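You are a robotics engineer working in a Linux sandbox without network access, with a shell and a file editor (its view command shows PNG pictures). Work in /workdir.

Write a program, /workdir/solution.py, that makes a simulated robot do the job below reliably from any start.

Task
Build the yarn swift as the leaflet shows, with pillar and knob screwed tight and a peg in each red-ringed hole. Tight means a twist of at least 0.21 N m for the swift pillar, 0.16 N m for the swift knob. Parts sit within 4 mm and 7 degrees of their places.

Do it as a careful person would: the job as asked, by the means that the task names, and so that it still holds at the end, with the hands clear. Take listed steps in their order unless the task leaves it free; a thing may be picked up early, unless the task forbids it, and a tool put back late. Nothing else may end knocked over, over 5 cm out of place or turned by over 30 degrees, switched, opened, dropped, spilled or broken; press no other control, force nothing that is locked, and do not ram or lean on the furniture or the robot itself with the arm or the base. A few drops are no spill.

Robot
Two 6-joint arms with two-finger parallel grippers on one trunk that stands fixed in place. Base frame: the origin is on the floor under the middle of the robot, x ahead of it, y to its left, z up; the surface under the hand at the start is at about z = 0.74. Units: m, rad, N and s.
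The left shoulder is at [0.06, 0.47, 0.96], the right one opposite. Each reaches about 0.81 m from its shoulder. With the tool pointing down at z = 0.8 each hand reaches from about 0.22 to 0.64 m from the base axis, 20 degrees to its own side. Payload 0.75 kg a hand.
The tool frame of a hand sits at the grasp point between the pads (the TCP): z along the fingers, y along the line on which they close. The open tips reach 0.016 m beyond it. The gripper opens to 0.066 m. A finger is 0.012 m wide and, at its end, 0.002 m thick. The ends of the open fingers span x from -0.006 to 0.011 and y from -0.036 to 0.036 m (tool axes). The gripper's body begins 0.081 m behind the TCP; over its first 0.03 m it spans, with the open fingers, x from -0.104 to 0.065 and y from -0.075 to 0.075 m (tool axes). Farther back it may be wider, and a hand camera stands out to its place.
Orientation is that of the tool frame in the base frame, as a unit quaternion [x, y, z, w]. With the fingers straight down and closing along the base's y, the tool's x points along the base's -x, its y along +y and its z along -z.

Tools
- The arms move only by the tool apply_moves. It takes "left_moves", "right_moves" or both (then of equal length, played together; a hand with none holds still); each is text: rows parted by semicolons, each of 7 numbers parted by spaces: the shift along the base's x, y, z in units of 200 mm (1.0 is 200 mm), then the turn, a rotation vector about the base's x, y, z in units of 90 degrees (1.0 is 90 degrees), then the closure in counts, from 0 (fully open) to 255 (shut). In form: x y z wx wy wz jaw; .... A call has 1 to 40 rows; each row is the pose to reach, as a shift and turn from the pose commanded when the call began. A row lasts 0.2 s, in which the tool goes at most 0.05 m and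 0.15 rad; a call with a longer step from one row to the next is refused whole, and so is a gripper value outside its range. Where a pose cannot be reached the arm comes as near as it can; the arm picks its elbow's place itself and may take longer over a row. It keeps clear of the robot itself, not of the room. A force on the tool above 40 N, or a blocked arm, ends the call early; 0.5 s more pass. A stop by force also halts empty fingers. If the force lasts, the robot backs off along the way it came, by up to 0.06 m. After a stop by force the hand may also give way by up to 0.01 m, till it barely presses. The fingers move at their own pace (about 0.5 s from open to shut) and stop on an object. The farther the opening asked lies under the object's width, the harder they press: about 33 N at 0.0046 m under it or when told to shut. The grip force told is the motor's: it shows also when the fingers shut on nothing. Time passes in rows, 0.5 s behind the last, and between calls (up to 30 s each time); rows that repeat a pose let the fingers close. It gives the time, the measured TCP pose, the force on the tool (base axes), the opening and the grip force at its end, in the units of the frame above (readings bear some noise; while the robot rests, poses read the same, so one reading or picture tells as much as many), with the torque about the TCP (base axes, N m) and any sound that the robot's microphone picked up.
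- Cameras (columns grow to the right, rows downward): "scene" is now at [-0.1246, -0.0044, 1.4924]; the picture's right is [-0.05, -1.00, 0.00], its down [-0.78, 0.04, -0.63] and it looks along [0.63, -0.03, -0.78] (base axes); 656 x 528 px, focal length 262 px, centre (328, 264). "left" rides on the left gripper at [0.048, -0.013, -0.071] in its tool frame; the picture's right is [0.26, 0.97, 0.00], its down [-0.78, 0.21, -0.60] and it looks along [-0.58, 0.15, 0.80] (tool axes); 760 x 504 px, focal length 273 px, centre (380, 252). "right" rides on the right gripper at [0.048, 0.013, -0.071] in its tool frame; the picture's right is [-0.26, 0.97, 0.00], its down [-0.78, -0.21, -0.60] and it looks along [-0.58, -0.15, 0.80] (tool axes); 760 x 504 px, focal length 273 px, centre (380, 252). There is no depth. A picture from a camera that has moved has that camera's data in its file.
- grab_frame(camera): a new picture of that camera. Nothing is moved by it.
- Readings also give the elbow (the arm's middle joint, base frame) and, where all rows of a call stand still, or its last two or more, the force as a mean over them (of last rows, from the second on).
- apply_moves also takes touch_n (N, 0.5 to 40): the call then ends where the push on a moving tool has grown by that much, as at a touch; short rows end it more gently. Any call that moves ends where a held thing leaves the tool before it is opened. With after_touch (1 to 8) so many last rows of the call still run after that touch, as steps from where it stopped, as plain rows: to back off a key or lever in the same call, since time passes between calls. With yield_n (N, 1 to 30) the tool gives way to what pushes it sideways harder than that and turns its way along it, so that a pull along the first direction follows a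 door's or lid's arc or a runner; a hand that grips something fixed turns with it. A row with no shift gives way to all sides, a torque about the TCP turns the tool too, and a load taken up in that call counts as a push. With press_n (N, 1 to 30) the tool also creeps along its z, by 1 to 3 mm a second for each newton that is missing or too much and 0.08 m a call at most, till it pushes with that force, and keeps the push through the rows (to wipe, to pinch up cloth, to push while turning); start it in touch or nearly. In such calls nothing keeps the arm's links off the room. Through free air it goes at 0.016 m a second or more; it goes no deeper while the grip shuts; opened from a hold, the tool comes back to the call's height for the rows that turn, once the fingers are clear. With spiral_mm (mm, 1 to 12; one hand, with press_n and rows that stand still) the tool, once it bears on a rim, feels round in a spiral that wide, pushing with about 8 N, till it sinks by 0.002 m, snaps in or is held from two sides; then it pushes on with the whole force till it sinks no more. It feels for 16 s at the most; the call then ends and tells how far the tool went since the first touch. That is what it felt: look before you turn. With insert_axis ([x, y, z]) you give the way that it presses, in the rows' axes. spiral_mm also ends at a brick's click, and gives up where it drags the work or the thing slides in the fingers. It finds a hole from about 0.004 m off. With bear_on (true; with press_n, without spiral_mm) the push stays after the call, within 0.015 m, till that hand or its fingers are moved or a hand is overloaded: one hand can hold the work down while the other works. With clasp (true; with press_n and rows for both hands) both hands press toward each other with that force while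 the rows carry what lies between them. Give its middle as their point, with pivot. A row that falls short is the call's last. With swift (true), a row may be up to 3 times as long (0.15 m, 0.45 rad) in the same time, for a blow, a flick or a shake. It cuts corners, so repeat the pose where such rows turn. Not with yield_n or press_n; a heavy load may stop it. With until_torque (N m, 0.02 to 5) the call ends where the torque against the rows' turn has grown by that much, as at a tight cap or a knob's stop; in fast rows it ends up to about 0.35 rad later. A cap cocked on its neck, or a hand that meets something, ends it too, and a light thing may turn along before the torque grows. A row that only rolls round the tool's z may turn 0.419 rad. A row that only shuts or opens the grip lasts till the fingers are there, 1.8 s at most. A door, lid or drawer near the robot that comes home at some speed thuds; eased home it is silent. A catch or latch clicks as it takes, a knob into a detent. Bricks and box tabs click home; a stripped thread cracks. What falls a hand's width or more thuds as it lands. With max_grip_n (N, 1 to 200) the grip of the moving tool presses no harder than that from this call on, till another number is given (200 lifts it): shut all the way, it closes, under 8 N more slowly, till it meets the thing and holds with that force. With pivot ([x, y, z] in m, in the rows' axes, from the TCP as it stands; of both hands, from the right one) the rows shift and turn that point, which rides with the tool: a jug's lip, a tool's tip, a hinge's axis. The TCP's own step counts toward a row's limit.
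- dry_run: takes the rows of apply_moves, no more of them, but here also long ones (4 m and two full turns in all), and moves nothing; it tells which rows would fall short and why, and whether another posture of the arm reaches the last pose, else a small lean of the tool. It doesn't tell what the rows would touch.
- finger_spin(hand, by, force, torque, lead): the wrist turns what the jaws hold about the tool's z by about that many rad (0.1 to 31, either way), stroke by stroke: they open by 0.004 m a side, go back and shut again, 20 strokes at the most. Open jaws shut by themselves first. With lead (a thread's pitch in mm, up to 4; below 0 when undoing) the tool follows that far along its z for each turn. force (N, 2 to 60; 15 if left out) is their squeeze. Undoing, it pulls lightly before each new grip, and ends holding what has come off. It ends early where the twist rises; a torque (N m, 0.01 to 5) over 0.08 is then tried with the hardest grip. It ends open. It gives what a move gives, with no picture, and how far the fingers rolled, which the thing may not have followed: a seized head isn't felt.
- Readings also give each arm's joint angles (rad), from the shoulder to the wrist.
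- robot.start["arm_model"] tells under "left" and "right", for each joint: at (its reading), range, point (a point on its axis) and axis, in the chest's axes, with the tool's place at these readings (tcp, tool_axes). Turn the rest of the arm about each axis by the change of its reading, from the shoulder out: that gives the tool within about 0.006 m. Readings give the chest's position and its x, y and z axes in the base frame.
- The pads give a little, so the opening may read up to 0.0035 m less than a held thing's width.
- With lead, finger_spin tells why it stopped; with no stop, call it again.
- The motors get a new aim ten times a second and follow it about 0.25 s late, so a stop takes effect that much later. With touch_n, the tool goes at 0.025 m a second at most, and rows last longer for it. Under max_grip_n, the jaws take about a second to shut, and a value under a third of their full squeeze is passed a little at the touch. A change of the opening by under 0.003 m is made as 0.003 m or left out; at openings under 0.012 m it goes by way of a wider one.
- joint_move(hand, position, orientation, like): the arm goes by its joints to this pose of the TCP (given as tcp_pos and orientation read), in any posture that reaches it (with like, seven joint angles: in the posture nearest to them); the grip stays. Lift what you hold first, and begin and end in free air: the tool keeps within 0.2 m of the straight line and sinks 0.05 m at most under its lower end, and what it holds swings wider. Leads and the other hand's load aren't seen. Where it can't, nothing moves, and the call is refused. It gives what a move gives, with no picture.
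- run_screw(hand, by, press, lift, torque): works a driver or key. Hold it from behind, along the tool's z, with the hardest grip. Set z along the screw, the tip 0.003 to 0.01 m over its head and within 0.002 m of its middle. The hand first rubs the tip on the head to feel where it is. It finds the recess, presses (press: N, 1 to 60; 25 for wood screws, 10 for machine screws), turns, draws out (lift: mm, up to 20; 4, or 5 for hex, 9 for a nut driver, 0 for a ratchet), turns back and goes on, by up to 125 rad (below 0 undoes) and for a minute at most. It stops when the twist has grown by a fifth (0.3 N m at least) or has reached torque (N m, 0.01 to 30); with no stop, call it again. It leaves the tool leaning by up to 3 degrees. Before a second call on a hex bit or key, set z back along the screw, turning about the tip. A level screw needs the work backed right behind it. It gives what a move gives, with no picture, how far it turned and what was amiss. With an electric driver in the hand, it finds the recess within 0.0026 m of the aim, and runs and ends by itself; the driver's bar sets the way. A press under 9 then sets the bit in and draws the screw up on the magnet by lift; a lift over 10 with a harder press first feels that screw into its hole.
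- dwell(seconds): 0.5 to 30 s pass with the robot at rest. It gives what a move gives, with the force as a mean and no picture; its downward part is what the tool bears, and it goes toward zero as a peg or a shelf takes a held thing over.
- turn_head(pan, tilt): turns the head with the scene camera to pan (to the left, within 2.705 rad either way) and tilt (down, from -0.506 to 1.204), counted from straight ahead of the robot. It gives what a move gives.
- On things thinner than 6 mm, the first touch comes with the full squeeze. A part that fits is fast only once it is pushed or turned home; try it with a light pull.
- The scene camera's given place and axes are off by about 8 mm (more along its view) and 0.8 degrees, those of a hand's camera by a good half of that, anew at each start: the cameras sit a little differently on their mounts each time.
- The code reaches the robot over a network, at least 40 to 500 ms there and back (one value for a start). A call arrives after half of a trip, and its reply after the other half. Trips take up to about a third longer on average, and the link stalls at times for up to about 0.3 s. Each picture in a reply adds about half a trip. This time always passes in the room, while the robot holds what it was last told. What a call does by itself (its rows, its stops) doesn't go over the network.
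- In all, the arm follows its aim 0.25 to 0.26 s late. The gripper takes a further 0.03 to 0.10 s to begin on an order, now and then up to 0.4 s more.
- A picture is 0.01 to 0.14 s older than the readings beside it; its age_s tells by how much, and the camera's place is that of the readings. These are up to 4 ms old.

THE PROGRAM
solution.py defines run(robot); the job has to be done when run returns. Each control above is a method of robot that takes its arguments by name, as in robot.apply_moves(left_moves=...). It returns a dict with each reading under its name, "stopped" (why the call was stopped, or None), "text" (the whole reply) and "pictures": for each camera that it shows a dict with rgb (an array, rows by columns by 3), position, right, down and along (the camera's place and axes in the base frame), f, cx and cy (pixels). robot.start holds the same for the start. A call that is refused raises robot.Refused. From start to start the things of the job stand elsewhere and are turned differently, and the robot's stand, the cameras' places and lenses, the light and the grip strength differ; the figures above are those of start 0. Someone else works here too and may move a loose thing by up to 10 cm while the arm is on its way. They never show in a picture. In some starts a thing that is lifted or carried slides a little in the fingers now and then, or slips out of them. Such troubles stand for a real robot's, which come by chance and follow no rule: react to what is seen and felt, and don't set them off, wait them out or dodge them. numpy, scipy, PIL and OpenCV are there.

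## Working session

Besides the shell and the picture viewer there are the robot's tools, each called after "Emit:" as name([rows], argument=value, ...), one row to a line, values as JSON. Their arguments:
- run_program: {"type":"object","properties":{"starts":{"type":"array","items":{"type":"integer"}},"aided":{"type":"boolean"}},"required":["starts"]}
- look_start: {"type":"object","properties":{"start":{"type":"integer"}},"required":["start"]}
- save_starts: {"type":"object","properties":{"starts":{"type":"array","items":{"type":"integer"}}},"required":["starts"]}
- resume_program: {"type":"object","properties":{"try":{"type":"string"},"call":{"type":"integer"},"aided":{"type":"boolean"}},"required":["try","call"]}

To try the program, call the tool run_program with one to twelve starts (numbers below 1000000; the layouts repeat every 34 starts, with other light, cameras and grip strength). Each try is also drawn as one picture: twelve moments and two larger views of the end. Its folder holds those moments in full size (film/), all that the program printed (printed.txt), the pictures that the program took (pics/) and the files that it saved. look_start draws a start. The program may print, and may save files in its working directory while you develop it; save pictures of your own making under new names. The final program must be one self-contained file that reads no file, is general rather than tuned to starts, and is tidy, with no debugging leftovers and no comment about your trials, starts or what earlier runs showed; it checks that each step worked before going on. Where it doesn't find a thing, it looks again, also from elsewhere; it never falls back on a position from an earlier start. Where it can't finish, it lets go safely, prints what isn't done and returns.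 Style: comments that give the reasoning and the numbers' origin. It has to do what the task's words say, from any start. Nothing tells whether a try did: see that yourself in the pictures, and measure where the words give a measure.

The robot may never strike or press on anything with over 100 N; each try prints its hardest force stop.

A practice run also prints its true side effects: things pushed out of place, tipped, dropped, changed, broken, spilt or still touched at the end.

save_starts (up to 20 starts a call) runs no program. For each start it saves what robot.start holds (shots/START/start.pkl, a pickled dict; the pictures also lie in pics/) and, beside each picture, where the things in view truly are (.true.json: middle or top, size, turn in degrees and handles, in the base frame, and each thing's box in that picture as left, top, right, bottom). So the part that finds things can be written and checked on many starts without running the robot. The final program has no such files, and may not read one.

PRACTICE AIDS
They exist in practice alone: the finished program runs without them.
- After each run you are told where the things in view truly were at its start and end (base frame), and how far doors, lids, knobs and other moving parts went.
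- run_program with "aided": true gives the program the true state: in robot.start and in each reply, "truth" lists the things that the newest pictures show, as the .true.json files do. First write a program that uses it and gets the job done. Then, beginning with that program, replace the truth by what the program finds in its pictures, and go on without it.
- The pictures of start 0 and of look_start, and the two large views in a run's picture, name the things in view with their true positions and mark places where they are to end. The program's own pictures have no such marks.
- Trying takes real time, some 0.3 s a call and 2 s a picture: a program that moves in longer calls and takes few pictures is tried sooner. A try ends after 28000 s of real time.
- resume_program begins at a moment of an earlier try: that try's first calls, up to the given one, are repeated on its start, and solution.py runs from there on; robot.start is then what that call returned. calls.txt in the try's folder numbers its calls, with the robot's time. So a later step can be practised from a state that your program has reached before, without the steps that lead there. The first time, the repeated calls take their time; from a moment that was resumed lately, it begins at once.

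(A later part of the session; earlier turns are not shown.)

```bash
cd /workdir && cat src/60* src/65* src/70*
```

```text
# ---------------------------------------------------------------- planning moves

SPARE = 0.016  # the fingers open by this much more than a part is wide
FAR = 0.04  # gaps are measured up to this size


def gaps_to(obstacles, points, radii):
    """For each row of balls, the smallest gap between them and the obstacles."""
    gaps = np.full(len(points), FAR)
    lows = points[..., 2] - radii
    for shape, T in obstacles:
        corners = moved(T, np.vstack(shape.corners))
        rows, balls = np.nonzero(lows < corners[:, 2].max() + FAR)
        near = norm(points[rows, balls] - moved(T, shape.centre), axis=1) < shape.radius + radii[balls] + FAR
        rows, balls = rows[near], balls[near]
        np.minimum.at(gaps, rows, shape.distance(moved(inv(T), points[rows, balls])) - radii[balls])
    return gaps


def clearance(arm, q, opening, obstacles, load=np.zeros((0, 4))):
    """For each posture, the smallest gap that hand, forearm and load (balls in the tool's axes) leave."""
    T, elbow = linkage(arm.side, q)
    balls = np.vstack([hand_balls(arm.side, opening), load])
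    wrist = moved(T, -HAND_LENGTH * Z[None])
    points = np.concatenate([moved(T, balls[:, :3]), wrist + np.c_[[0.2, 0.4, 0.6]] * (elbow[:, None] - wrist)], 1)
    radii = np.r_[balls[:, 3], [0.045] * 3]
    # The fingers' ends may come down to the table. The robot keeps its hands 47 mm from the edge of its platform
    # and 125 mm from the arm's column, as dry_run tells.
    table = points[..., 2] - radii - TABLE
    table += 6 * MM * ((radii == 0) & (table > 0))
    platform = np.hypot(np.maximum(points[..., 0] - 0.18, 0), np.maximum(points[..., 2] - 0.76, 0)) - radii - 0.048
    column = norm(points[:, :-3, :2] - shoulder(arm.side)[:2], axis=2) - radii[:-3] - 0.125
    return np.min([gaps_to(obstacles, points, radii), table.min(1), platform.min(1), column.min(1)], 0)


def best_posture(arm, tools, opening, obstacles, lift=0.06):
    """The cost of the best of the tool poses, and its joint angles; the hand comes straight down onto it."""
    q = backward(arm.side, tools).reshape(-1, 6)
    tools = np.tile(tools, (2, 1, 1))
    # A nearly straight elbow leaves no room for corrections, and fingers that close aslant roll a lying part away.
    slant = abs(tools[:, 2, 1])
    cost = (arm.strain(q) + abs(q[:, 3:]) @ [0.2, 0, 0.05] + 0.3 * (q[:, 4] < 0) + ramp(q[:, 2] - CRANK, 0.8, 0.25) ** 2
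            + np.where(slant < 0.3, 8 * slant, np.inf))
    q, tools, cost = (values[np.isfinite(cost)] for values in (q, tools, cost))
    if not len(q):
        return np.inf, None
    path = np.array([q] + [near_angles(arm.side, raised(tools, share * lift), q) for share in (0.4, 1)])
    gap = clearance(arm, path.reshape(-1, 6), opening, obstacles).reshape(3, -1).min(0)
    cost += arm.strain(path[1:]).max(0) + np.where(gap > 1.5 * MM, 4 * MM / np.maximum(gap, MM), np.inf)
    return cost.min(), q[cost.argmin()]


def viewing_posture(arm, thing, place, obstacles):
    """Joint angles from which the hand's camera sees a place beyond the fingers.

    A long thing is best seen aslant, so that its side shows, and lying across the picture."""
    choices = [np.arange(12) * 30 * DEG]
    if thing.known() and not thing.round:
        choices.insert(0, heading(thing.pose()[:3, 1]) + np.array([-30, 0, 30, 150, 180, 210]) * DEG)
    for yaws, lean in itertools.product(choices, np.array([20, 35, 0, 50]) * DEG):
        tools = np.array([tool_pose(place, yaw, lean) @ pose(-0.17 * Z) for yaw in yaws])
        cost, q = best_posture(arm, tools, FULL_OPENING, obstacles, 0.02)
        if cost < 1.5:
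            return q
    return None


def hold_cost(arm, hold, poses, obstacles):
    """The cost of a grip at the best of several poses of the part, which are alike to the eye."""
    return hold.cost + best_posture(arm, poses @ hold.tool, hold.width + SPARE, obstacles)[0]


def hold_costs(arms, thing, poses, obstacles):
    """The same by arm and by grip."""
    return np.array([[hold_cost(arm, hold, poses, obstacles) for hold in thing.grips] for arm in arms])


def carry_cost(first, last):
    """The cost of a carry from those at both its ends: in one grip, with a new grip, or by both hands in turn."""
    first, last = np.minimum(first, 20), np.minimum(last, 20)
    return min((first + last).min(), (first.min(1) + last.min(1)).min() + 2, first.min() + last.min() + 5)


def pair_off(first, last):
    """The cheapest way to share out parts that are alike among goals: its cost, and the goal of each part."""
    costs = np.array([[carry_cost(start, end) for end in last] for start in first])
    return min((costs[range(len(first)), order].sum(), order) for order in itertools.permutations(range(len(last))))


def free_route(arm, goal, obstacles, load):
    """Joint angles to pass through on the way to the goal: as few as keep hand and load clear of everything."""
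    start = arm.angles()

    def vias(q):
        T = forward(arm.side, q)[0]
        inward = unit((shoulder(arm.side) - T[:3, 3]) * [1, 1, 0])
        poses = np.array([pose(pull * inward + max(0, height - T[2, 3]) * Z) @ T
                          for height in (0.88, 0.94, 1.0, 1.06) for pull in (0, 0.05, 0.11)])
        options = near_angles(arm.side, poses, q)
        return [[]] + [[via] for via in options[np.isfinite(arm.strain(options))] if norm(via - q) > 0.05]

    def sampled(corners):
        return np.vstack([np.linspace(a, b, 2 + int(abs(b - a).max() / 0.04)) for a, b in zip(corners, corners[1:])])

    ends = clearance(arm, np.array([start, goal]), arm.width, obstacles, load)
    routes = [np.array([start, *first, *last, goal]) for first in vias(start) for last in vias(goal)]
    best, widest = None, -np.inf
    for route in sorted(routes, key=lambda r: norm(np.diff(r[:, :3], axis=0), axis=1).sum() + 0.1 * len(r)):
        path = sampled(route)
        # The gap is to grow from what it is at the two ends to 3 cm, as the joints sag and cut corners.
        from_ends = norm(path[:, None] - route[[0, -1]], axis=2)
        wanted = np.minimum(0.03, (ends + 0.1 * from_ends).min(1) - 2 * MM)
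        spare = (clearance(arm, path, arm.width, obstacles, load) - wanted).min()
        if spare > widest:
            best, widest = route, spare
        if spare > 0:
            break
    if widest < -0.015:
        raise Trouble(f"there is no clear way for the {arm.name} arm")
    return best[1:]


def plan_carry(arms, thing, last, obstacles, spots):
    """The first stage of the cheapest way to bring a thing to its goal, setting it down twice at most.

    last has the cost of each arm and grip at the goal. Gives the arm, the grip and the spot, if any."""
    holds = list(itertools.product(arms, thing.grips))
    first, last = hold_costs(arms, thing, thing.pose() @ thing.approaches, obstacles).ravel(), last.ravel()
    best = ((first + last).min(), holds[(first + last).argmin()], None)
    if best[0] > 5 and spots:
        costs = np.array([extra + hold_costs(arms, thing, spot.pose() @ thing.spins, obstacles).ravel() for spot, extra in spots])
        there, onward = first + costs, (costs + last).min(1)
        onward = np.minimum(onward, (costs + (costs + onward[:, None]).min(0)).min(1) + 3)
        total = there + onward[:, None] + 3
        spot, pair = np.unravel_index(total.argmin(), total.shape)
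        best = min(best, (total.min(), holds[pair], spots[spot][0]), key=lambda option: option[0])
    if not np.isfinite(best[0]):
        raise Trouble(f"no hand can take the {thing.name} where it has to go")
    return *best[1], best[2]


# ---------------------------------------------------------------- going about and looking for things

class Finder(Cell):
    """Moves the hands through free air, and uses them and the head to find things."""

    def travel(self, arm, goal):
        load = np.zeros((0, 4))
        if arm.held:
            load = np.c_[moved(arm.held.local(), arm.held.balls[:, :3]), arm.held.balls[:, 3]]
        for via in free_route(arm, goal, self.obstacles(arm.held), load):
            # Short stages keep joint_move on the line that was checked. It refuses to end on a straight wrist.
            stages = 1 + int(abs(via - arm.angles())[:5].max() / 1.2)
            line = np.linspace(arm.angles(), via, 41)
            line = line[abs(line[:, 4]) > 0.15]
            for q in line[np.linspace(0, len(line) - 1, stages + 1).round().astype(int)[1:]]:
                arm.jump(q)

    def park(self, *arms):
        """Off to its own side, clear of the other arm and of the head's view."""
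        for arm in arms:
            home = backward(arm.side, tool_pose((0.36, -0.58 * arm.side, 1.03))[None])[0, 0]
            if norm(arm.angles() - home) > 0.3:
                self.travel(arm, home)

    def go(self, arm, q):
        self.park(self.arms[arm is self.left])
        self.travel(arm, q)

    def overview(self):
        self.park(*self.arms)
        view = self.view(self.head)
        self.table = find_table(view, self.head.pose())
        return view

    def inspect(self, thing, place):
        """Seeks a thing around a place with the camera of the nearer hand, and then with that of the other."""
        for arm in sorted(self.arms, key=lambda arm: norm(place - shoulder(arm.side))):
            q = viewing_posture(arm, thing, place, self.obstacles())
            if q is None:
                continue
            self.go(arm, q)
            arm.grip(FULL_OPENING)
            view = self.view(arm.camera)
            if thing.parent is self.room:
                thing.sure = self.locate(view, arm.camera, thing)
                if not thing.sure and not self.riders(thing):
                    thing.lose(self.room)
                self.refine(view, arm.camera, thing)
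            else:
                thing.sure = thing in self.refine(view, arm.camera) or self.confirm_moved(view, arm.camera, thing)
            for other in self.things:
                if other.parent is self.room and not other.known() and other not in (thing, self.leaflet):
                    self.locate(view, arm.camera, other)
            if thing.sure:
                return True
        return False

    def find(self, thing):
        """Looks for a thing where it was, then where the head sees it, then all over the table."""
        if thing.known() and self.inspect(thing, thing.middle()):
            return
        if not self.riders(thing):
            thing.lose(self.room)
        places = np.mgrid[0.3:0.75:0.2, -0.66:0.7:0.22, TABLE:TABLE + 1].reshape(3, -1).T
        places = sorted(places, key=lambda place: norm(place - thing.middle()))
        if self.locate(self.overview(), self.head, thing):
            places.insert(0, thing.middle())
        if not any(self.inspect(thing, place) for place in places):
            raise Trouble(f"the {thing.name} is nowhere to be seen")

    def start_afresh(self):
        """Forgets what was learnt about the joints and the head, in case that a false match has spoilt it."""
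        for index, sigma in [(arm.offset, OFFSET_SIGMA) for arm in self.arms] + [(self.head.index, HEAD_SIGMA)]:
            self.belief.restart(index, np.diag(sigma ** 2))
        for thing in self.things:
            if thing.parent is self.room:
                thing.put(self.room, thing.pose(), ON_TABLE + spread((15, 15, 0), (0, 0, 5)))
                thing.sure = False

    def take_stock(self):
        """Checks with the head that all is where it was, and looks closely at whatever is new or in doubt."""
        view = self.overview()
        for thing in self.things:
            if thing.parent is not self.room:
                continue
            if thing is self.leaflet or not thing.known():
                self.locate(view, self.head, thing)
            elif self.confirm(view, self.head, thing) is False:
                thing.sure = False
        while doubtful := [thing for thing in self.things if not thing.sure and thing is not self.leaflet]:
            self.find(max(doubtful, key=Thing.known))


# ---------------------------------------------------------------- handling one part

class Handler(Finder):
    """Takes parts, carries them and sets them down."""

    def hover(self, arm, q, height):
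        """Brings the hand to a height above the pose that it has at these joint angles."""
        self.go(arm, near_angles(arm.side, raised(forward(arm.side, q)[0], height)[None], q)[0])

    def clasp(self, arm, thing, hold):
        """Comes down onto a thing, looking twice on the way, and shuts on it. Gives the tool's pose in its axes."""
        opening = hold.width + SPARE
        _, q = best_posture(arm, thing.pose() @ thing.approaches @ hold.tool, opening, self.obstacles(thing))
        tool = inv(thing.pose()) @ forward(arm.side, q)[0]
        arm.grip(opening)
        self.hover(arm, q, 0.06)
        for height in (0.025, 0):
            self.require(arm, thing)
            arm.slide(raised(thing.pose() @ tool, height))
        arm.settle(thing.pose() @ tool, within=MM, tries=2)
        arm.grip(0)
        # The pads give, and the fingers taper, so the opening reads up to 3.5 mm less than the part's width.
        if not -5 * MM < arm.width - hold.width < 2.5 * MM:
            thing.sure = False
            hold.cost += 0.5
            raise Trouble(f"the fingers shut to {arm.width / MM:.0f} mm on the {thing.name}")
        return tool

    def take(self, arm, thing, hold):
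        tool = self.clasp(arm, thing, hold)
        arm.held = thing
        thing.root().loosen(spread((1.5, 1.5, 0), (0, 0, 1)) * (thing.root() is not thing))
        thing.hand_over(arm)
        if not thing.round:
            slant = wrapped(np.arctan2(tool[2, 1], tool[1, 1]), np.pi)
            thing.rest = thing.rest @ turned(X, slant)
            thing.loosen(spread((10 * abs(slant), 0, 10 * abs(slant)), 5 * abs(slant)))
        thing.loosen(spread((1, 2, 1), (1.5, 2, 3)))
        thing.pin(moved(tool, TIP * MM), Y, 0, 0.4 * MM)
        arm.slide(raised(arm.pose(), 0.05))
        self.require(arm, thing)

    def bring(self, arm, T, height):
        """Carries the held thing to a height above the pose T, turned as suits the arm. Gives that turn."""
        thing = arm.held
        _, q = best_posture(arm, T @ thing.spins @ inv(thing.local()), arm.width + SPARE, self.obstacles(thing), height)
        if q is None:
            raise Trouble(f"the {thing.name} cannot be brought there as it is held")
        spin = inv(T) @ forward(arm.side, q)[0] @ thing.local()
        if thing.round:
            spin = turned(Z, heading(spin[:3, 0]))
        self.hover(arm, q, height)
        return spin

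    def let_go(self, arm):
        arm.held = None
        arm.grip(arm.width + SPARE)
        arm.slide(raised(arm.pose(), 0.06), 0.02)

    def put_down(self, arm, T):
        thing = arm.held
        spin = self.bring(arm, T, 0.05)
        self.look(arm, thing)
        tool = T @ spin @ inv(thing.local())
        arm.slide(raised(tool, 0.008))
        arm.slide(raised(tool, -MM), 0.004, learn=False)
        thing.put(self.room, T, ON_TABLE + spread((3, 3, 0), (0, 0, 3)))
        self.let_go(arm)
        self.require(arm, thing)
```

```bash
cd /workdir && cat src/75* src/80*
```

```text
# ---------------------------------------------------------------- joining parts

PITCH = 1.25 * MM  # of the coarser thread, from how far the pillar sinks in a turn
ROLL_END = 2.8  # a stroke of the last joint runs from minus to plus this angle
SCREW_OPENING = 0.046
SEATED = 2.5 * MM  # the task allows 4 mm


class Fitter(Handler):
    """Puts parts onto and into each other."""

    def shaken(self, seat, turn=1):
        """At a touch the base may shift and turn (degrees) on the table, and the swift's arms may spin.

        The notches are a millimetre wider than the bars, which lets one bar turn against the other."""
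        base = seat.base.root()
        base.loosen(spread((1.5, 1.5, 0), (0, 0, turn)))
        for bar, angle in ((self.cross, 0.8), (self.lower, 2 * turn), (self.upper, 0.8)):
            if bar.root() is base:
                bar.loosen(spread((0.2, 0.2, 0), (0.3, 0.3, angle)))

    def line_up(self, arm, seat):
        """Brings the held part just above where it starts to enter.

        Gives the tool's pose for each height of the part above its place, as it is believed at the time."""
        thing = arm.held
        spin = self.bring(arm, seat.pose(), seat.entry + 0.04)

        def tool(height):
            return raised(seat.pose() @ spin, height) @ inv(thing.local())

        for height in (0.009, 0.003):
            # The held part hides most of the pillar, but the feet tell where it is.
            self.require(arm, thing, self.foot if seat.base is self.pillar else seat.base)
            arm.slide(tool(seat.entry + height))
        arm.settle(tool(seat.entry + 0.003), thing.local()[:3, 3])
        return tool

    def height(self, arm, tool):
        return -arm.miss(tool(0), arm.held.local()[:3, 3])[2]

    def sink(self, arm, tool, height):
        """Lowers the held part to a height, but pushes on what stops it with only 4 N or so. Gives the height reached."""
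        now, step = self.height(arm, tool), np.clip(4 * arm.give(), 0.005, 0.009)
        while now > height + 1.5 * MM:
            before = now
            arm.slide(tool(max(height - 2 * MM, now - step)), 0.004, learn=False)
            now = self.height(arm, tool)
            if before - now < MM:
                break
        return now

    def work_in(self, arm, tool, height):
        """Lowers the held part, and circles it under a light push where it catches."""
        now = self.sink(arm, tool, height)
        for radius in (1.5 * MM, 2.5 * MM, 3.5 * MM):
            if now < height + 1.5 * MM:
                break
            circling = [pose(radius * min(1, (16 - k) / 4) * turned(Z, k * np.pi / 5)[:3, 0]) for k in range(17)]
            arm.follow(arm.angles_for(circling @ tool(now - np.clip(2 * arm.give(), 0.0025, 0.005))), learn=False)
            now = self.sink(arm, tool, height)

    def insert(self, arm, seat):
        """Lowers the held part into its place, or onto its thread, and lets go of it only when it is seen to be down."""
        thing = arm.held
        for _ in range(3):
            tool = self.line_up(arm, seat)
            self.work_in(arm, tool, seat.thread)
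            self.shaken(seat)
            self.look(arm, thing)
            if self.height(arm, tool) < seat.thread + SEATED:
                arm.press(0)
                thing.put(seat.base, raised(seat.place, seat.thread), PLAY + spread((0, 0, 1), 0))
                self.shaken(seat)
                self.let_go(arm)
                return self.require(arm, thing)
            arm.slide(tool(seat.entry + 0.03))
        raise Trouble(f"the {thing.name} does not go down into its place")

    def regrip(self, arm, thing, level):
        """Takes a part that is on its thread anew, with the last joint turned back and its axis on the part's."""
        arm.press(0)
        arm.grip(SCREW_OPENING)
        arm.roll(-ROLL_END - 0.1 - arm.side * arm.reading[5])
        arm.roll(0.1)
        arm.idle_twists.append(arm.twist())
        self.require(arm, self.foot, thing)
        # The pads lie a little off the joint's axis, toward the camera.
        T = tool_pose(moved(thing.pose(), level * Z), heading(-arm.pose()[:3, 0])) @ pose(-MM * X)
        arm.slide(T)
        arm.settle(T, within=0.8 * MM, tries=3)
        arm.grip(0)
        if arm.width < 0.02:
            raise Trouble(f"the fingers missed the {thing.name}")

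    def turn_on(self, arm, angle):
        """Turns the gripped part, and gives the twist that it takes. A reading scatters by 0.03 N m."""
        arm.roll(angle)
        return arm.twist() - np.mean(arm.idle_twists)

    def run_down(self, arm, height):
        """One stroke, in short steps where the seat may be near. Gives the twist if it rose; a free thread takes 0.04 N m."""
        while (room := ROLL_END - arm.side * arm.reading[5]) > 0.1:
            step = min(np.clip((height - 0.9 * MM) / PITCH * 2 * np.pi, 0.25, 1.4), room)
            height -= step / (2 * np.pi) * PITCH
            if (twist := self.turn_on(arm, step)) > 0.14:
                return twist
        return None

    def tighten(self, arm, twist, torque):
        """Turns on till two readings are well past the torque. A seated part takes about 1 N m more for each rad."""
        twists = [0, twist]
        while len(twists) < 9 and sorted(twists)[-2] < torque + 0.09 and arm.side * arm.reading[5] < ROLL_END:
            twists.append(self.turn_on(arm, np.clip(torque + 0.15 - twists[-1], 0.06, 0.22)))
        return sorted(twists)[-2] > torque + 0.06

    def screw_home(self, arm, thing, seat, level, torque):
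        """Screws a part down stroke by stroke, holding it at a level above its lower end, till it is tight."""
        for _ in range(12):
            self.regrip(arm, thing, level)
            height = seat.height(thing)
            arm.press(8)  # this keeps the feet from turning along
            twist = self.run_down(arm, height)
            tight = twist and height < SEATED and self.tighten(arm, twist, torque)
            self.shaken(seat, 10 if twist else 3)
            thing.put(seat.base, raised(seat.place, max(0, height - MM)), spread((0.4, 0.4, 1), (0.5, 0.5, 0.1)))
            if tight:
                arm.press(0)
                self.let_go(arm)
                return self.look(arm, self.foot, thing)
        raise Trouble(f"the {thing.name} does not get tight")


# ---------------------------------------------------------------- the job

class Porter(Fitter):
    """Gets parts to where they are wanted, by way of other places if one grip or one hand is not enough."""

    def __init__(self, robot):
        super().__init__(robot)
        # As the leaflet's view from above shows, the arms lie midway between the feet.
        self.seats = {self.cross: seat(self.foot, 0, 0, 90, 23), self.pillar: seat(self.foot, 0, 22, 0, 12, 5),
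                      self.ring: seat(self.pillar, 0, 50, 0, 39.5), self.lower: seat(self.pillar, 0, 59, 45, 30.5),
                      self.upper: seat(self.lower, 0, 0, 90, 21.5), self.knob: seat(self.pillar, 0, 78, 0, 12, 6)}
        self.holes = [seat(bar, along, 2.2, 0, 15.8) for bar in (self.lower, self.upper) for along in (-114, 114)]
        self.site = None

    def vacant(self, seats):
        return [seat for seat in seats if all(seat.height(peg) > SEATED for peg in self.pegs)]

    def spots(self, thing, rests):
        """Places where the thing can be set down for a while, each with a cost.

        They lie well within the table's edges and 3 cm from all else, most of them where both hands reach."""
        places = zip(self.random.uniform(0.27, 0.66, 2000), self.random.normal(0, 0.25, 2000), self.random.uniform(0, 7, 2000))
        poses = np.array([pose((x, y, TABLE), Z * yaw) @ rests[k % len(rests)] for k, (x, y, yaw) in enumerate(places)])
        points = moved(poses, thing.balls[:, :3])
        free = (gaps_to(self.obstacles(thing), points, thing.balls[:, 3]) > 0.03) & (inside(self.table, points).min(1) > 0.04)
        if thing in self.pegs:  # a peg that is laid down may roll
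            return [(seat, 0) for seat in self.vacant(self.sockets + self.holes)] + [(Seat(self.room, T), 3) for T in poses[free]]
        return [(Seat(self.room, T), 0) for T in poses[free]]

    def set_down(self, arm, spot):
        return self.put_down(arm, spot.place) if spot.base is self.room else self.insert(arm, spot)

    def costs_at(self, thing, T):
        return hold_costs(self.arms, thing, T @ thing.spins, self.obstacles(thing))

    def fetch(self, thing, last):
        """Gets the thing into a hand and a grip whose cost at the goal is low."""
        for _ in range(4):
            arm, hold, spot = plan_carry(self.arms, thing, last, self.obstacles(thing), self.spots(thing, thing.rests)[:120])
            self.take(arm, thing, hold)
            if spot is None:
                return arm
            self.set_down(arm, spot)
        raise Trouble(f"the {thing.name} could not be got into a fitting grip")

    def carry(self, thing, seat):
        self.set_down(self.fetch(thing, self.costs_at(thing, seat.pose())), seat)

    def put_away(self, arm):
        """Gets rid of the held thing on a spot nearby, clear of where the swift is built.

        If it has slid so far in the fingers that it cannot be set down squarely, it is lowered as it is held."""
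        thing = arm.held
        hold, obstacles = Grip(inv(thing.local()), arm.width, 0), self.obstacles(thing)
        lowest = min(moved(thing.pose(), thing.balls[:, :3])[:, 2].min(), arm.pose()[2, 3] - 0.016)
        as_held = pose(-np.r_[thing.pose()[:2, 3], lowest]) @ thing.pose()
        for rests in (thing.rests, [as_held]):
            costs = {}
            for spot, extra in self.spots(thing, rests)[:400]:
                from_hub = norm(moved(spot.pose(), thing.balls[:, :3])[:, :2] - self.site[:2, 3], axis=1).min()
                if from_hub > (0.19 if thing.round else 0.16) or thing is self.foot:
                    way = norm(spot.pose()[:3, 3] - thing.middle())
                    costs[spot] = extra + 2 * way + hold_cost(arm, hold, spot.pose() @ thing.spins, obstacles)
            if np.isfinite(list(costs.values())).any():
                return self.set_down(arm, min(costs, key=costs.get))
        raise Trouble(f"there is no place to put down the {thing.name}")


class Builder(Porter):
    """The leaflet's steps. Each goes on from whatever state it finds, so that it can be tried again."""

    def on_foot(self, seat):
        return seat.place if seat.base is self.foot else self.on_foot(self.seats[seat.base]) @ seat.place

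    def in_the_way(self, thing, sites):
        """For each site of the swift, whether a loose part lies where the feet go. The knob has to stay clear of the arms too."""
        feet = np.vstack([self.foot.balls[:, :3], moved(self.seats[self.cross].place, self.cross.balls[:, :3])])
        gaps = gaps_to([(thing.shape, thing.pose())], moved(sites, feet), np.zeros(len(feet)))
        return (gaps < 0.025) | (thing is self.knob) & (norm(sites[:, :2, 3] - thing.middle()[:2], axis=1) < 0.18)

    def choose_site(self):
        """The pose of the studded foot for which the whole job costs least. It may be the one that it has."""
        trials = np.random.default_rng(0).uniform((0.28, -0.3, 0), (0.6, 0.3, np.pi), (6000, 3))
        sites = np.array([self.foot.pose()] + [pose((x, y, TABLE), Z * yaw) for x, y, yaw in trials])
        hubs = sites[:, :3, 3]
        # The arms sweep 0.16 m about the hub, the hand needs some more beside the pegs, and the feet are 0.12 m long.
        from_pegs = np.min([norm(hubs - socket.pose()[:3, 3], axis=1) for socket in self.sockets], 0)
        cost = 20 * ramp(from_pegs, 0.19, 0.16) + ramp(from_pegs, 0.26, 0.19) + 20 * ramp(inside(self.table, hubs), 0.125, 0.085)
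        if self.leaflet.known():
            cost += 20 * ramp(LEAFLET.distance(moved(inv(self.leaflet.pose()), hubs + 0.09 * Z)), 0.18, 0.14)
        # To screw, a hand has to stand upright over the hub, which it can do up to 0.59 m from its shoulder.
        reach = np.array([norm((hubs - shoulder(arm.side))[:, :2], axis=1) for arm in self.arms])
        cost += 20 * ramp(reach.min(0), 0.565, 0.595) + 1.5 * sum(self.in_the_way(thing, sites) for thing in self.seats)
        # The sites that look best so far are put to the full planner.
        chosen = np.r_[0, 1 + np.argsort((cost + 6 * ramp(reach.max(0), 0.6, 0.85))[1:])[:50]]
        fixed = self.obstacles(self.foot, *self.seats)
        first = {thing: hold_costs(self.arms, thing, thing.pose() @ thing.approaches, []) for thing in self.things if thing.grips}

        def last(thing, T):
            return hold_costs(self.arms, thing, T @ thing.spins, fixed)

        def effort(k):
            total = cost[k] + (k and 1.5 + carry_cost(first[self.foot], last(self.foot, sites[k])))
            total += sum(carry_cost(first[thing], last(thing, sites[k] @ self.on_foot(seat))) for thing, seat in self.seats.items())
            ends = [last(self.pegs[0], sites[k] @ self.on_foot(hole)) for hole in self.holes]
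            return total + pair_off([first[peg] for peg in self.pegs], ends)[0] / 2

        return sites[min(chosen, key=effort)]

    def off_site(self):
        return self.site is None or norm(step_between(self.site, self.foot.pose()) / spread(15, 6)) > 1

    def cross_feet(self):
        """Makes room where the hands can work, lays the studded foot there and the cross foot over it."""
        if self.cross.parent is not self.foot:
            if self.off_site():
                self.site = self.choose_site()
            for thing in self.seats:
                if self.in_the_way(thing, self.site[None])[0]:
                    self.put_away(self.fetch(thing, np.zeros((2, len(thing.grips)))))
            if self.off_site():
                self.carry(self.foot, Seat(self.room, self.site))
        self.slip_on(self.cross)

    def slip_on(self, thing, seat=None):
        seat = seat or self.seats[thing]
        if seat.height(thing) > seat.thread + SEATED:
            self.carry(thing, seat)
        if seat.height(thing) > seat.thread + SEATED:
            raise Trouble(f"the {thing.name} is not down in its place")

    def screw_on(self, thing, level, torque):
        """Either hand may set the part on its thread, however it holds it. The hand that can stand upright there screws."""
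        self.slip_on(thing)
        tools = thing.pose() @ thing.spins @ tool_pose(level * Z)
        postures = {arm: best_posture(arm, tools, SCREW_OPENING, self.obstacles(thing), 0.03) for arm in self.arms}
        arm = min(postures, key=lambda arm: postures[arm][0])
        if postures[arm][1] is None:
            raise Trouble(f"no hand can get at the {thing.name} from above")
        self.hover(arm, postures[arm][1], 0.03)
        self.screw_home(arm, thing, self.seats[thing], level, torque)

    def plant_pegs(self):
        """The holes that are hardest to reach come first, as a peg that stands is in the way of a leaning hand."""
        while holes := self.vacant(self.holes):
            pegs = [peg for peg in self.pegs if all(hole.height(peg) > SEATED for hole in self.holes)]
            first = [self.costs_at(peg, peg.pose()) for peg in pegs]
            last = [self.costs_at(pegs[0], hole.pose()) for hole in holes]
            order = pair_off(first, last)[1]

            def urgency(k):
                arm = self.arms[first[k].min(1).argmin()]
                return (np.isfinite(first[k]).any(), pegs[k].parent is not self.block,
                        norm(holes[order[k]].pose()[:3, 3] - shoulder(arm.side)))

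            k = max(range(len(pegs)), key=urgency)
            self.slip_on(pegs[k], holes[order[k]])

    def turn_arms(self):
        """The arms spin freely and may have been turned along. They are led back by a peg, or by an end."""
        self.find(self.lower)
        for _ in range(6):
            lying_at = heading(self.belief.relative(self.lower, self.foot)[0][:3, 0])
            turn = np.clip(wrapped(45 * DEG - lying_at, np.pi), -0.35, 0.35)
            if abs(turn) < 3 * DEG:
                return

            def swung(T, share):
                return self.pillar.pose() @ turned(Z, share * turn) @ inv(self.pillar.pose()) @ T

            handles = [(peg, hold) for peg in self.pegs if peg.root() is self.foot for hold in peg.grips]
            handles += [(bar, grip((110, 0, 7), TIP, lean, 30)) for bar in (self.lower, self.upper) for lean in (0, -25, 25)]
            costs = {(arm, thing, hold): hold_cost(arm, hold, thing.pose() @ thing.spins, self.obstacles(thing))
                     + hold_cost(arm, hold, swung(thing.pose(), 1) @ thing.spins, []) for arm in self.arms for thing, hold in handles}
            arm, thing, hold = min(costs, key=costs.get)
            if not np.isfinite(costs[arm, thing, hold]):
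                break
            self.clasp(arm, thing, hold)
            arm.follow(arm.angles_for([swung(arm.pose(), share) for share in np.linspace(0.1, 1, 10)]), learn=False)
            self.lower.rest = self.lower.rest @ turned(Z, turn)
            self.shaken(self.seats[self.lower], 2)
            self.let_go(arm)
            self.require(arm, self.lower, self.foot)
        raise Trouble("the arms cannot be turned to their angle")

    def free_hands(self):
        """After trouble: what is still held is set down, and what has slipped out is marked as lost."""
        for arm in self.arms:
            arm.note(self.robot.dwell(seconds=0.5))
            if arm.held and arm.width < arm.held.grips[0].width - 6 * MM:
                arm.held.lose(self.room)
                arm.held = None
            if not arm.held and arm.closure == 255 and arm.width > 3 * MM:
                arm.grip(arm.opening)
            if arm.pose()[2, 3] < TABLE + 0.18:
                arm.slide(raised(arm.pose(), 0.06), learn=False)
            if arm.held:
                self.put_away(arm)

    def steps(self):
        return [("the feet crossed", self.cross_feet),
                ("the pillar screwed tight", lambda: self.screw_on(self.pillar, 0.055, 0.21)),
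                ("the ring put on", lambda: self.slip_on(self.ring)),
                ("the lower arm put on", lambda: self.slip_on(self.lower)),
                ("the upper arm put on", lambda: self.slip_on(self.upper)),
                ("the knob screwed tight", lambda: self.screw_on(self.knob, 0.0195, 0.16)),
                ("the arms set to their angle", self.turn_arms),
                ("the pegs put in", self.plant_pegs),
                ("the arms' angle checked", self.turn_arms)]

    def attempt(self, step):
        """True if the step came off in one of several tries, each from a fresh look at the table."""
        for again in range(8):
            try:
                if again:
                    self.free_hands()
                if again % 4 == 3:
                    self.start_afresh()
                self.take_stock()
                step()
                return True
            except Trouble as trouble:
                print(f"Trouble: {trouble}.")
        return False

    def withdraw(self):
        for _ in range(2):
            try:
                self.free_hands()
                return self.park(*self.arms)
            except Trouble as trouble:
                print(f"Trouble: {trouble}.")


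def run(robot):
    robot.turn_head(pan=0.0, tilt=0.85)
    builder = Builder(robot)
    steps = builder.steps()
    while steps and builder.attempt(steps[0][1]):
        print(f"Done: {steps.pop(0)[0]}.")
    builder.withdraw()
    print("Not done: " + ", ".join(name for name, _ in steps) + "." if steps else "The yarn swift is built.")
```

```bash
cd /workdir && cat dev/hook.py dev/ex.py dev/build.py dev/ed.py dev/lg.sh dev/fall.sh; ls dev
```

```text
import os; os.environ['OMP_NUM_THREADS']='1'
"""development wrappers: logging, overlays, truth"""
from dv import *
import sol,os
class Rec:
    def __init__(s,robot):
        s.r=robot; s.start=robot.start; s.Refused=robot.Refused; s.n=0; s.truth=robot.start.get('truth'); s.log=[]; s.clock=0; s.pic=None
    def __getattr__(s,name):
        if name.startswith('__') or name=='r': raise AttributeError(name)
        f=getattr(s.r,name)
        def call(**kw):
            flush()
            try: out=f(**kw)
            except s.Refused as e:
                print('   !! REFUSED after',s.n,name,e,{k:np.round(v,3) if isinstance(v,list) else v for k,v in kw.items()}); raise
            s.n+=1; s.log.append((name,kw,out))
            if out.get('truth'): s.truth=out['truth']
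            if name=='grab_frame': s.pic=out['pictures'][kw['camera']]
            s.clock=out.get('clock',s.clock)
            extra={k:v for k,v in out.items() if not(k.startswith('left_') or k.startswith('right_') or k in('text','pictures','truth','clock','chest position','chest axes','head pan, tilt','stopped','arm_model','taken') or 'allow a turn' in k)}
            if extra or out.get('stopped'): print('   !! call',s.n,name,out.get('stopped'),extra)
            return out
        return call
    def save(s): flush(); pickle.dump((s.start,s.log),open('rec.pkl','wb'))
    def __getstate__(s): return {}
VERBOSE=True
SHORT=lambda t:{'studded foot':'foot','bearing ring':'ring','peg block':'block'}.get(t.name,t.name.replace('peg ','p').split()[0])
PENDING=[]
def flush():
    while PENDING: PENDING.pop(0)()
def spy(C):
    match,view=C.match,C.view
    def match_(self,v,camera,thing,frame):
        m=match(self,v,camera,thing,frame)
        if m is not None:
            d=norm(m.T[:3,3]-self.belief.expect(frame,camera)[0][:3,3])*1000
            self._seen.append((thing,m,bool(m.convincing()),d,frame is not thing))
        return m
    def view_(self,camera):
        v=view(self,camera); self._seen=seen=[]; pic,n=self.robot.pic,self.robot.n
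        os.makedirs('st',exist_ok=True); pickle.dump((self,pic,camera),open('st/%03d.pkl'%n,'wb'))
        PENDING.append(lambda:report(self,camera,seen,pic,n)); return v
    C.match,C.view=match_,view_
def report(self,camera,seen,pic,n):
    best={}
    for k,e in enumerate(seen):
        key=(e[0],'g') if e[4] else (e[0],k)
        if key not in best or e[1].merit()>best[key][1].merit(): best[key]=e
    seen=list(best.values()); name='H' if camera is self.head else camera.parent.name[0]
    print('   look',n,name,' | '.join('%s%s%s %d/%d/%d z%.1f d%.1f'%('' if ok else '**','?'*g,SHORT(t),m.support*100,m.fixed.min()*100,m.colour*100,m.surprise,d) for t,m,ok,d,g in seen))
    items=[]
    for t,m,ok,d,g in seen:
        try: Outline(View(pic),t.shape,m.T,[]) if False else None; items.append((t.shape,m.T,self.in_sight(camera,t),None if ok else (0,255,255)))
        except Exception: pass
    os.makedirs('ov',exist_ok=True); cv2.imwrite('ov/%03d.jpg'%n,draw(pic,items,1.25),[cv2.IMWRITE_JPEG_QUALITY,88])
def from_truth(cell,truth,sig=2,only=None):
    pegs=iter(cell.pegs)
    for t in truth:
        c=np.array(t['centre']); yaw=t['yaw']*DEG; n=t['name']; T=pose([c[0],c[1],TABLE],Z*yaw)
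        th={'studded swift foot':cell.foot,'cross foot':cell.cross,'bearing ring':cell.ring,'swift knob':cell.knob,'swift pillar':cell.pillar,'peg block':cell.block,'leaflet':cell.leaflet}.get(n)
        if n=='swift arm': th=cell.lower if t['tilt']<90 else cell.upper
        if n=='yarn peg': th=next(pegs); T=raised(T,.004)
        if n=='swift pillar' and t['tilt']>45: T=T@pose([.0445,0,0],Z*np.pi)@cell.pillar.rests[0]
        if th is None or (only and th is not only): continue
        th.put(cell.room,T,ON_TABLE+spread((sig,sig,0),(0,0,1))+(spread(0,(1,1,0)) if n=='yarn peg' else 0)); th.found=th.sure=True
def tell(cell,*names):
    for t in cell.robot.truth:
        if any(n in t['name'] for n in names): print('   truth',t['name'],t['centre'],t['yaw'],t['tilt'],t['foot_top_z'])
def where(t):
    T=t.pose(); return '%s at %s yaw %.1f tilt %.1f'%(t.name,np.round(T[:3,3]*1000,1),heading(T[:3,0])/DEG,np.arccos(min(1,T[2,2]))/DEG)
def state(arm,T=None,tag='',point=np.zeros(3)):
    m=arm.miss(T,point)*1000 if T is not None else None
    print(tag,arm.name[0],'#%d t=%.0f'%(arm.robot.n,arm.robot.clock),'tcp',np.round(arm.pose()[:3,3]*1000,1),'miss',None if m is None else np.round(m,1),'lead',np.round((arm.command-arm.reading)*1000),'F',arm.reply[arm.name+'_wrist_force'],'T',arm.reply[arm.name+'_torque'],'w',arm.width)
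def checkpoint(cell,name):
    pickle.dump(cell,open('/workdir/dev/cp_%s.pkl'%name,'wb')); print('== checkpoint',name,'after call',cell.robot.n); 
sol.CROSSED_FEET=None
def restore(robot,name):
    cell=pickle.load(open('/workdir/dev/cp_%s.pkl'%name,'rb')); cell.robot=robot
    for t,n in zip(cell.things,make_things(Room(Belief()))): t.shape,t.balls,t.grips,t.rests=n.shape,n.balls,n.grips,n.rests
    for a in cell.arms: a.robot=robot
    return cell

def trace(C,*names):
    for n in names:
        def wrap(f,n=n):
            def g(self,*a,**k):
                def show(v):
                    if isinstance(v,(Thing,Arm)): return v.name
                    if isinstance(v,Seat): return 'seat(%s %s)'%(getattr(v.base,'name','table'),np.round(v.pose()[:3,3]*1000))
                    if isinstance(v,np.ndarray) and v.size>6 and v.shape!=(4,4): return ''
                    if isinstance(v,float): return '%.4g'%v
                    if isinstance(v,Grip): return 'grip(lean %.0f at %s)'%(np.arctan2(v.tool[0,2],-v.tool[2,2])/DEG,np.round(v.tool[:3,3]*1000))
                    if isinstance(v,np.ndarray) and v.shape==(4,4): return 'T%s z%s'%(np.round(v[:3,3]*1000),np.round(v[:3,2],1))
                    return '' if isinstance(v,(dict,list)) or callable(v) else str(v)
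                flush(); print('>> %s #%d t=%.0f'%(n,self.robot.n,self.robot.clock),' '.join(show(v) for v in a)); return f(self,*a,**k)
            return g
        setattr(C,n,wrap(getattr(C,n)))
def relsd(c,f,b):
    T,rows=c.belief.relative(f,b); return np.sqrt(np.diag(rows@c.belief.P@rows.T))*1000
from hook import *
import builtins,traceback
spy(Cell); trace(Finder,'find'); trace(Handler,'clasp','put_down'); trace(Fitter,'insert'); trace(Porter,'put_away'); trace(Builder,'turn_arms','free_hands')
def after(C,n,f):
    g=getattr(C,n)
    def h(self,*a,**k):
        out=g(self,*a,**k); flush(); f(self,out,*a); return out
    setattr(C,n,h)
TW=[]
after(Arm,'twist',lambda s,o,*a:TW.append(o))
def tw(): t=' '.join('%d'%round(100*x) for x in TW); TW.clear(); return t
after(Fitter,'line_up',lambda s,tool,arm,seat:print('   lined up #%d'%s.robot.n,np.round(arm.miss(tool(seat.entry+.003),arm.held.local()[:3,3])*1000,1)))
after(Fitter,'sink',lambda s,o,arm,tool,h:print('   sunk #%d %.1f'%(s.robot.n,o*1000),'F',arm.reply[arm.name+'_wrist_force']))
after(Fitter,'regrip',lambda s,o,arm,t,l:print('   regrip #%d %s h %.2f w %.1f idle %s yaw %.1f'%(s.robot.n,arm.name,s.seats[t].height(t)*1000,arm.width*1000,tw(),heading(s.foot.pose()[:3,0])/DEG)))
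after(Fitter,'run_down',lambda s,o,*a:print('   stroke',o and round(o,2),tw()))
after(Fitter,'tighten',lambda s,o,*a:print('   tighten',o,tw()))
after(Fitter,'insert',lambda s,o,arm,seat:print('   inserted',[(SHORT(t),round(seat.height(t)*1000,1)) for t in s.things if seat.height(t)<1]))
after(Handler,'clasp',lambda s,o,arm,t,h:print('   shut %.1f miss'%(arm.width*1000),np.round(arm.miss(t.pose()@o)*1000,1)))
after(Builder,'choose_site',lambda s,T:print('   site',np.round(T[:2,3],3),round(heading(T[:3,0])/DEG),'foot',where(s.foot)))
after(Builder,'turn_arms',lambda s,o:print('   arms at %.1f'%(heading(s.belief.relative(s.lower,s.foot)[0][:3,0])/DEG)))
def attempt_(s,o,step):
    seen,s._seen=s._seen,[]; pickle.dump(s,open('cp%d.pkl'%s.robot.n,'wb')); print('== checkpoint',s.robot.n,'t=%.0f'%s.robot.clock)
after(Builder,'attempt',attempt_)
def quiet(robot,f):
    """the log goes to a file; only the program's own words are printed"""
    real=builtins.print; log=open('log.txt','w')
    def p(*a,**k):
        if sys._getframe(1).f_globals is vars(sol): flush(); real(*a,file=log); real(*a) if not a[0].startswith('Done') else None
        else: real(*a,file=log,**k)
        log.flush()
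    builtins.print=p
    try: f()
    except Exception: traceback.print_exc(file=log); real('CRASH',traceback.format_exc().splitlines()[-1])
    finally: robot.save(); builtins.print=real
def whole(robot):
    robot=Rec(robot); quiet(robot,lambda:sol.run(robot))
def onward(robot,path,first,f=None):
    robot=Rec(robot); robot.n=int(path.split('cp')[-1][:-4]); c=pickle.load(open(path,'rb')); c.robot=robot
    for a in c.arms: a.robot=robot
    for t,n in zip(c.things,make_things(Room(Belief()))): t.shape,t.balls,t.grips,t.rests,t.approaches=n.shape,n.balls,n.grips,n.rests,n.approaches
    def go():
        if f: return f(c)
        for name,step in c.steps()[first:]:
            if not c.attempt(step): print('FAILED',name); break
        c.withdraw()
    quiet(robot,go)
import glob,sys
src=''.join(open(f).read() for f in sorted(glob.glob('/workdir/src/*.py')))
open('/workdir/dev/sol.py','w').write(src)
def sub(f,a,b,n=1):
    f=f if f.startswith('/') else __import__('glob').glob('/workdir/src/%s*'%f)[0]
    s=open(f).read(); assert a in s,(f,a); open(f,'w').write(s.replace(a,b) if n==0 else s.replace(a,b,n))
def between(f,a,b,new):
    f=f if f.startswith('/') else __import__('glob').glob('/workdir/src/%s*'%f)[0]
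    s=open(f).read(); i=s.index(a); j=s.index(b,i) if b else len(s); open(f,'w').write(s[:i]+new+s[j:])
#!/bin/bash
# brief log: lg.sh run [from-line-pattern]
grep -v "^   look" /workdir/runs/$1/log.txt | sed 's/np.float64//g' | cut -c1-${2:-150}
cd /workdir; python3 dev/build.py; cd dev; export OMP_NUM_THREADS=1
L=${@:-$(seq 0 33)}; echo $L | xargs -n1 -P2 python3 fake.py > f0.txt 2>&1; sort -n f0.txt > f1.txt
python3 - <<'P'
from dv import *
bad=[l.split()[0] for l in open('f1.txt') if '**' in l]; print('bad',bad)
if bad: sheet([cv2.imread('fk/%s.png'%n) for n in bad],4)
P
__pycache__
build.py
cams.pkl
colors.py
cp_a.pkl
cp_b.pkl
cp_c.pkl
cp_d.pkl
cp_e.pkl
cp_g.pkl
cp_h.pkl
cp_i.pkl
cp_j.pkl
cp_k.pkl
cp_l.pkl
cp_m.pkl
dv.py
ed.py
ex.py
f0.txt
f1.txt
fake.py
fall.sh
fing.pkl
fk
hook.py
k0.py
keep.pkl
lay.py
layouts.pkl
lg.sh
lib0.py
m0.png
m1.png
m2.png
mont.py
off.py
prof.py
replay.py
res.pkl
scenes.pkl
sk.py
sol.py
t.png
t1.py
t10.py
t11.py
t12.py
t13.py
t14.py
t15.py
t16.py
t17.py
t18.py
t19.py
t2.png
t2.py
t20.py
t21.py
t22.py
t23.py
t24.py
t25.py
t26.py
t27.py
t28.py
t29.py
t3.py
t30.py
t31.py
t32.py
t33.py
t34.py
t35.py
t36.py
t37.py
t38.py
t39.py
t4.py
t40.py
t41.py
t42.py
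t43.py
t44.py
t45.py
t5.py
t6.py
t7.py
t8.py
t9.py
t_a.png
tile.py
top.py
v0.py
x_pillar.py
```

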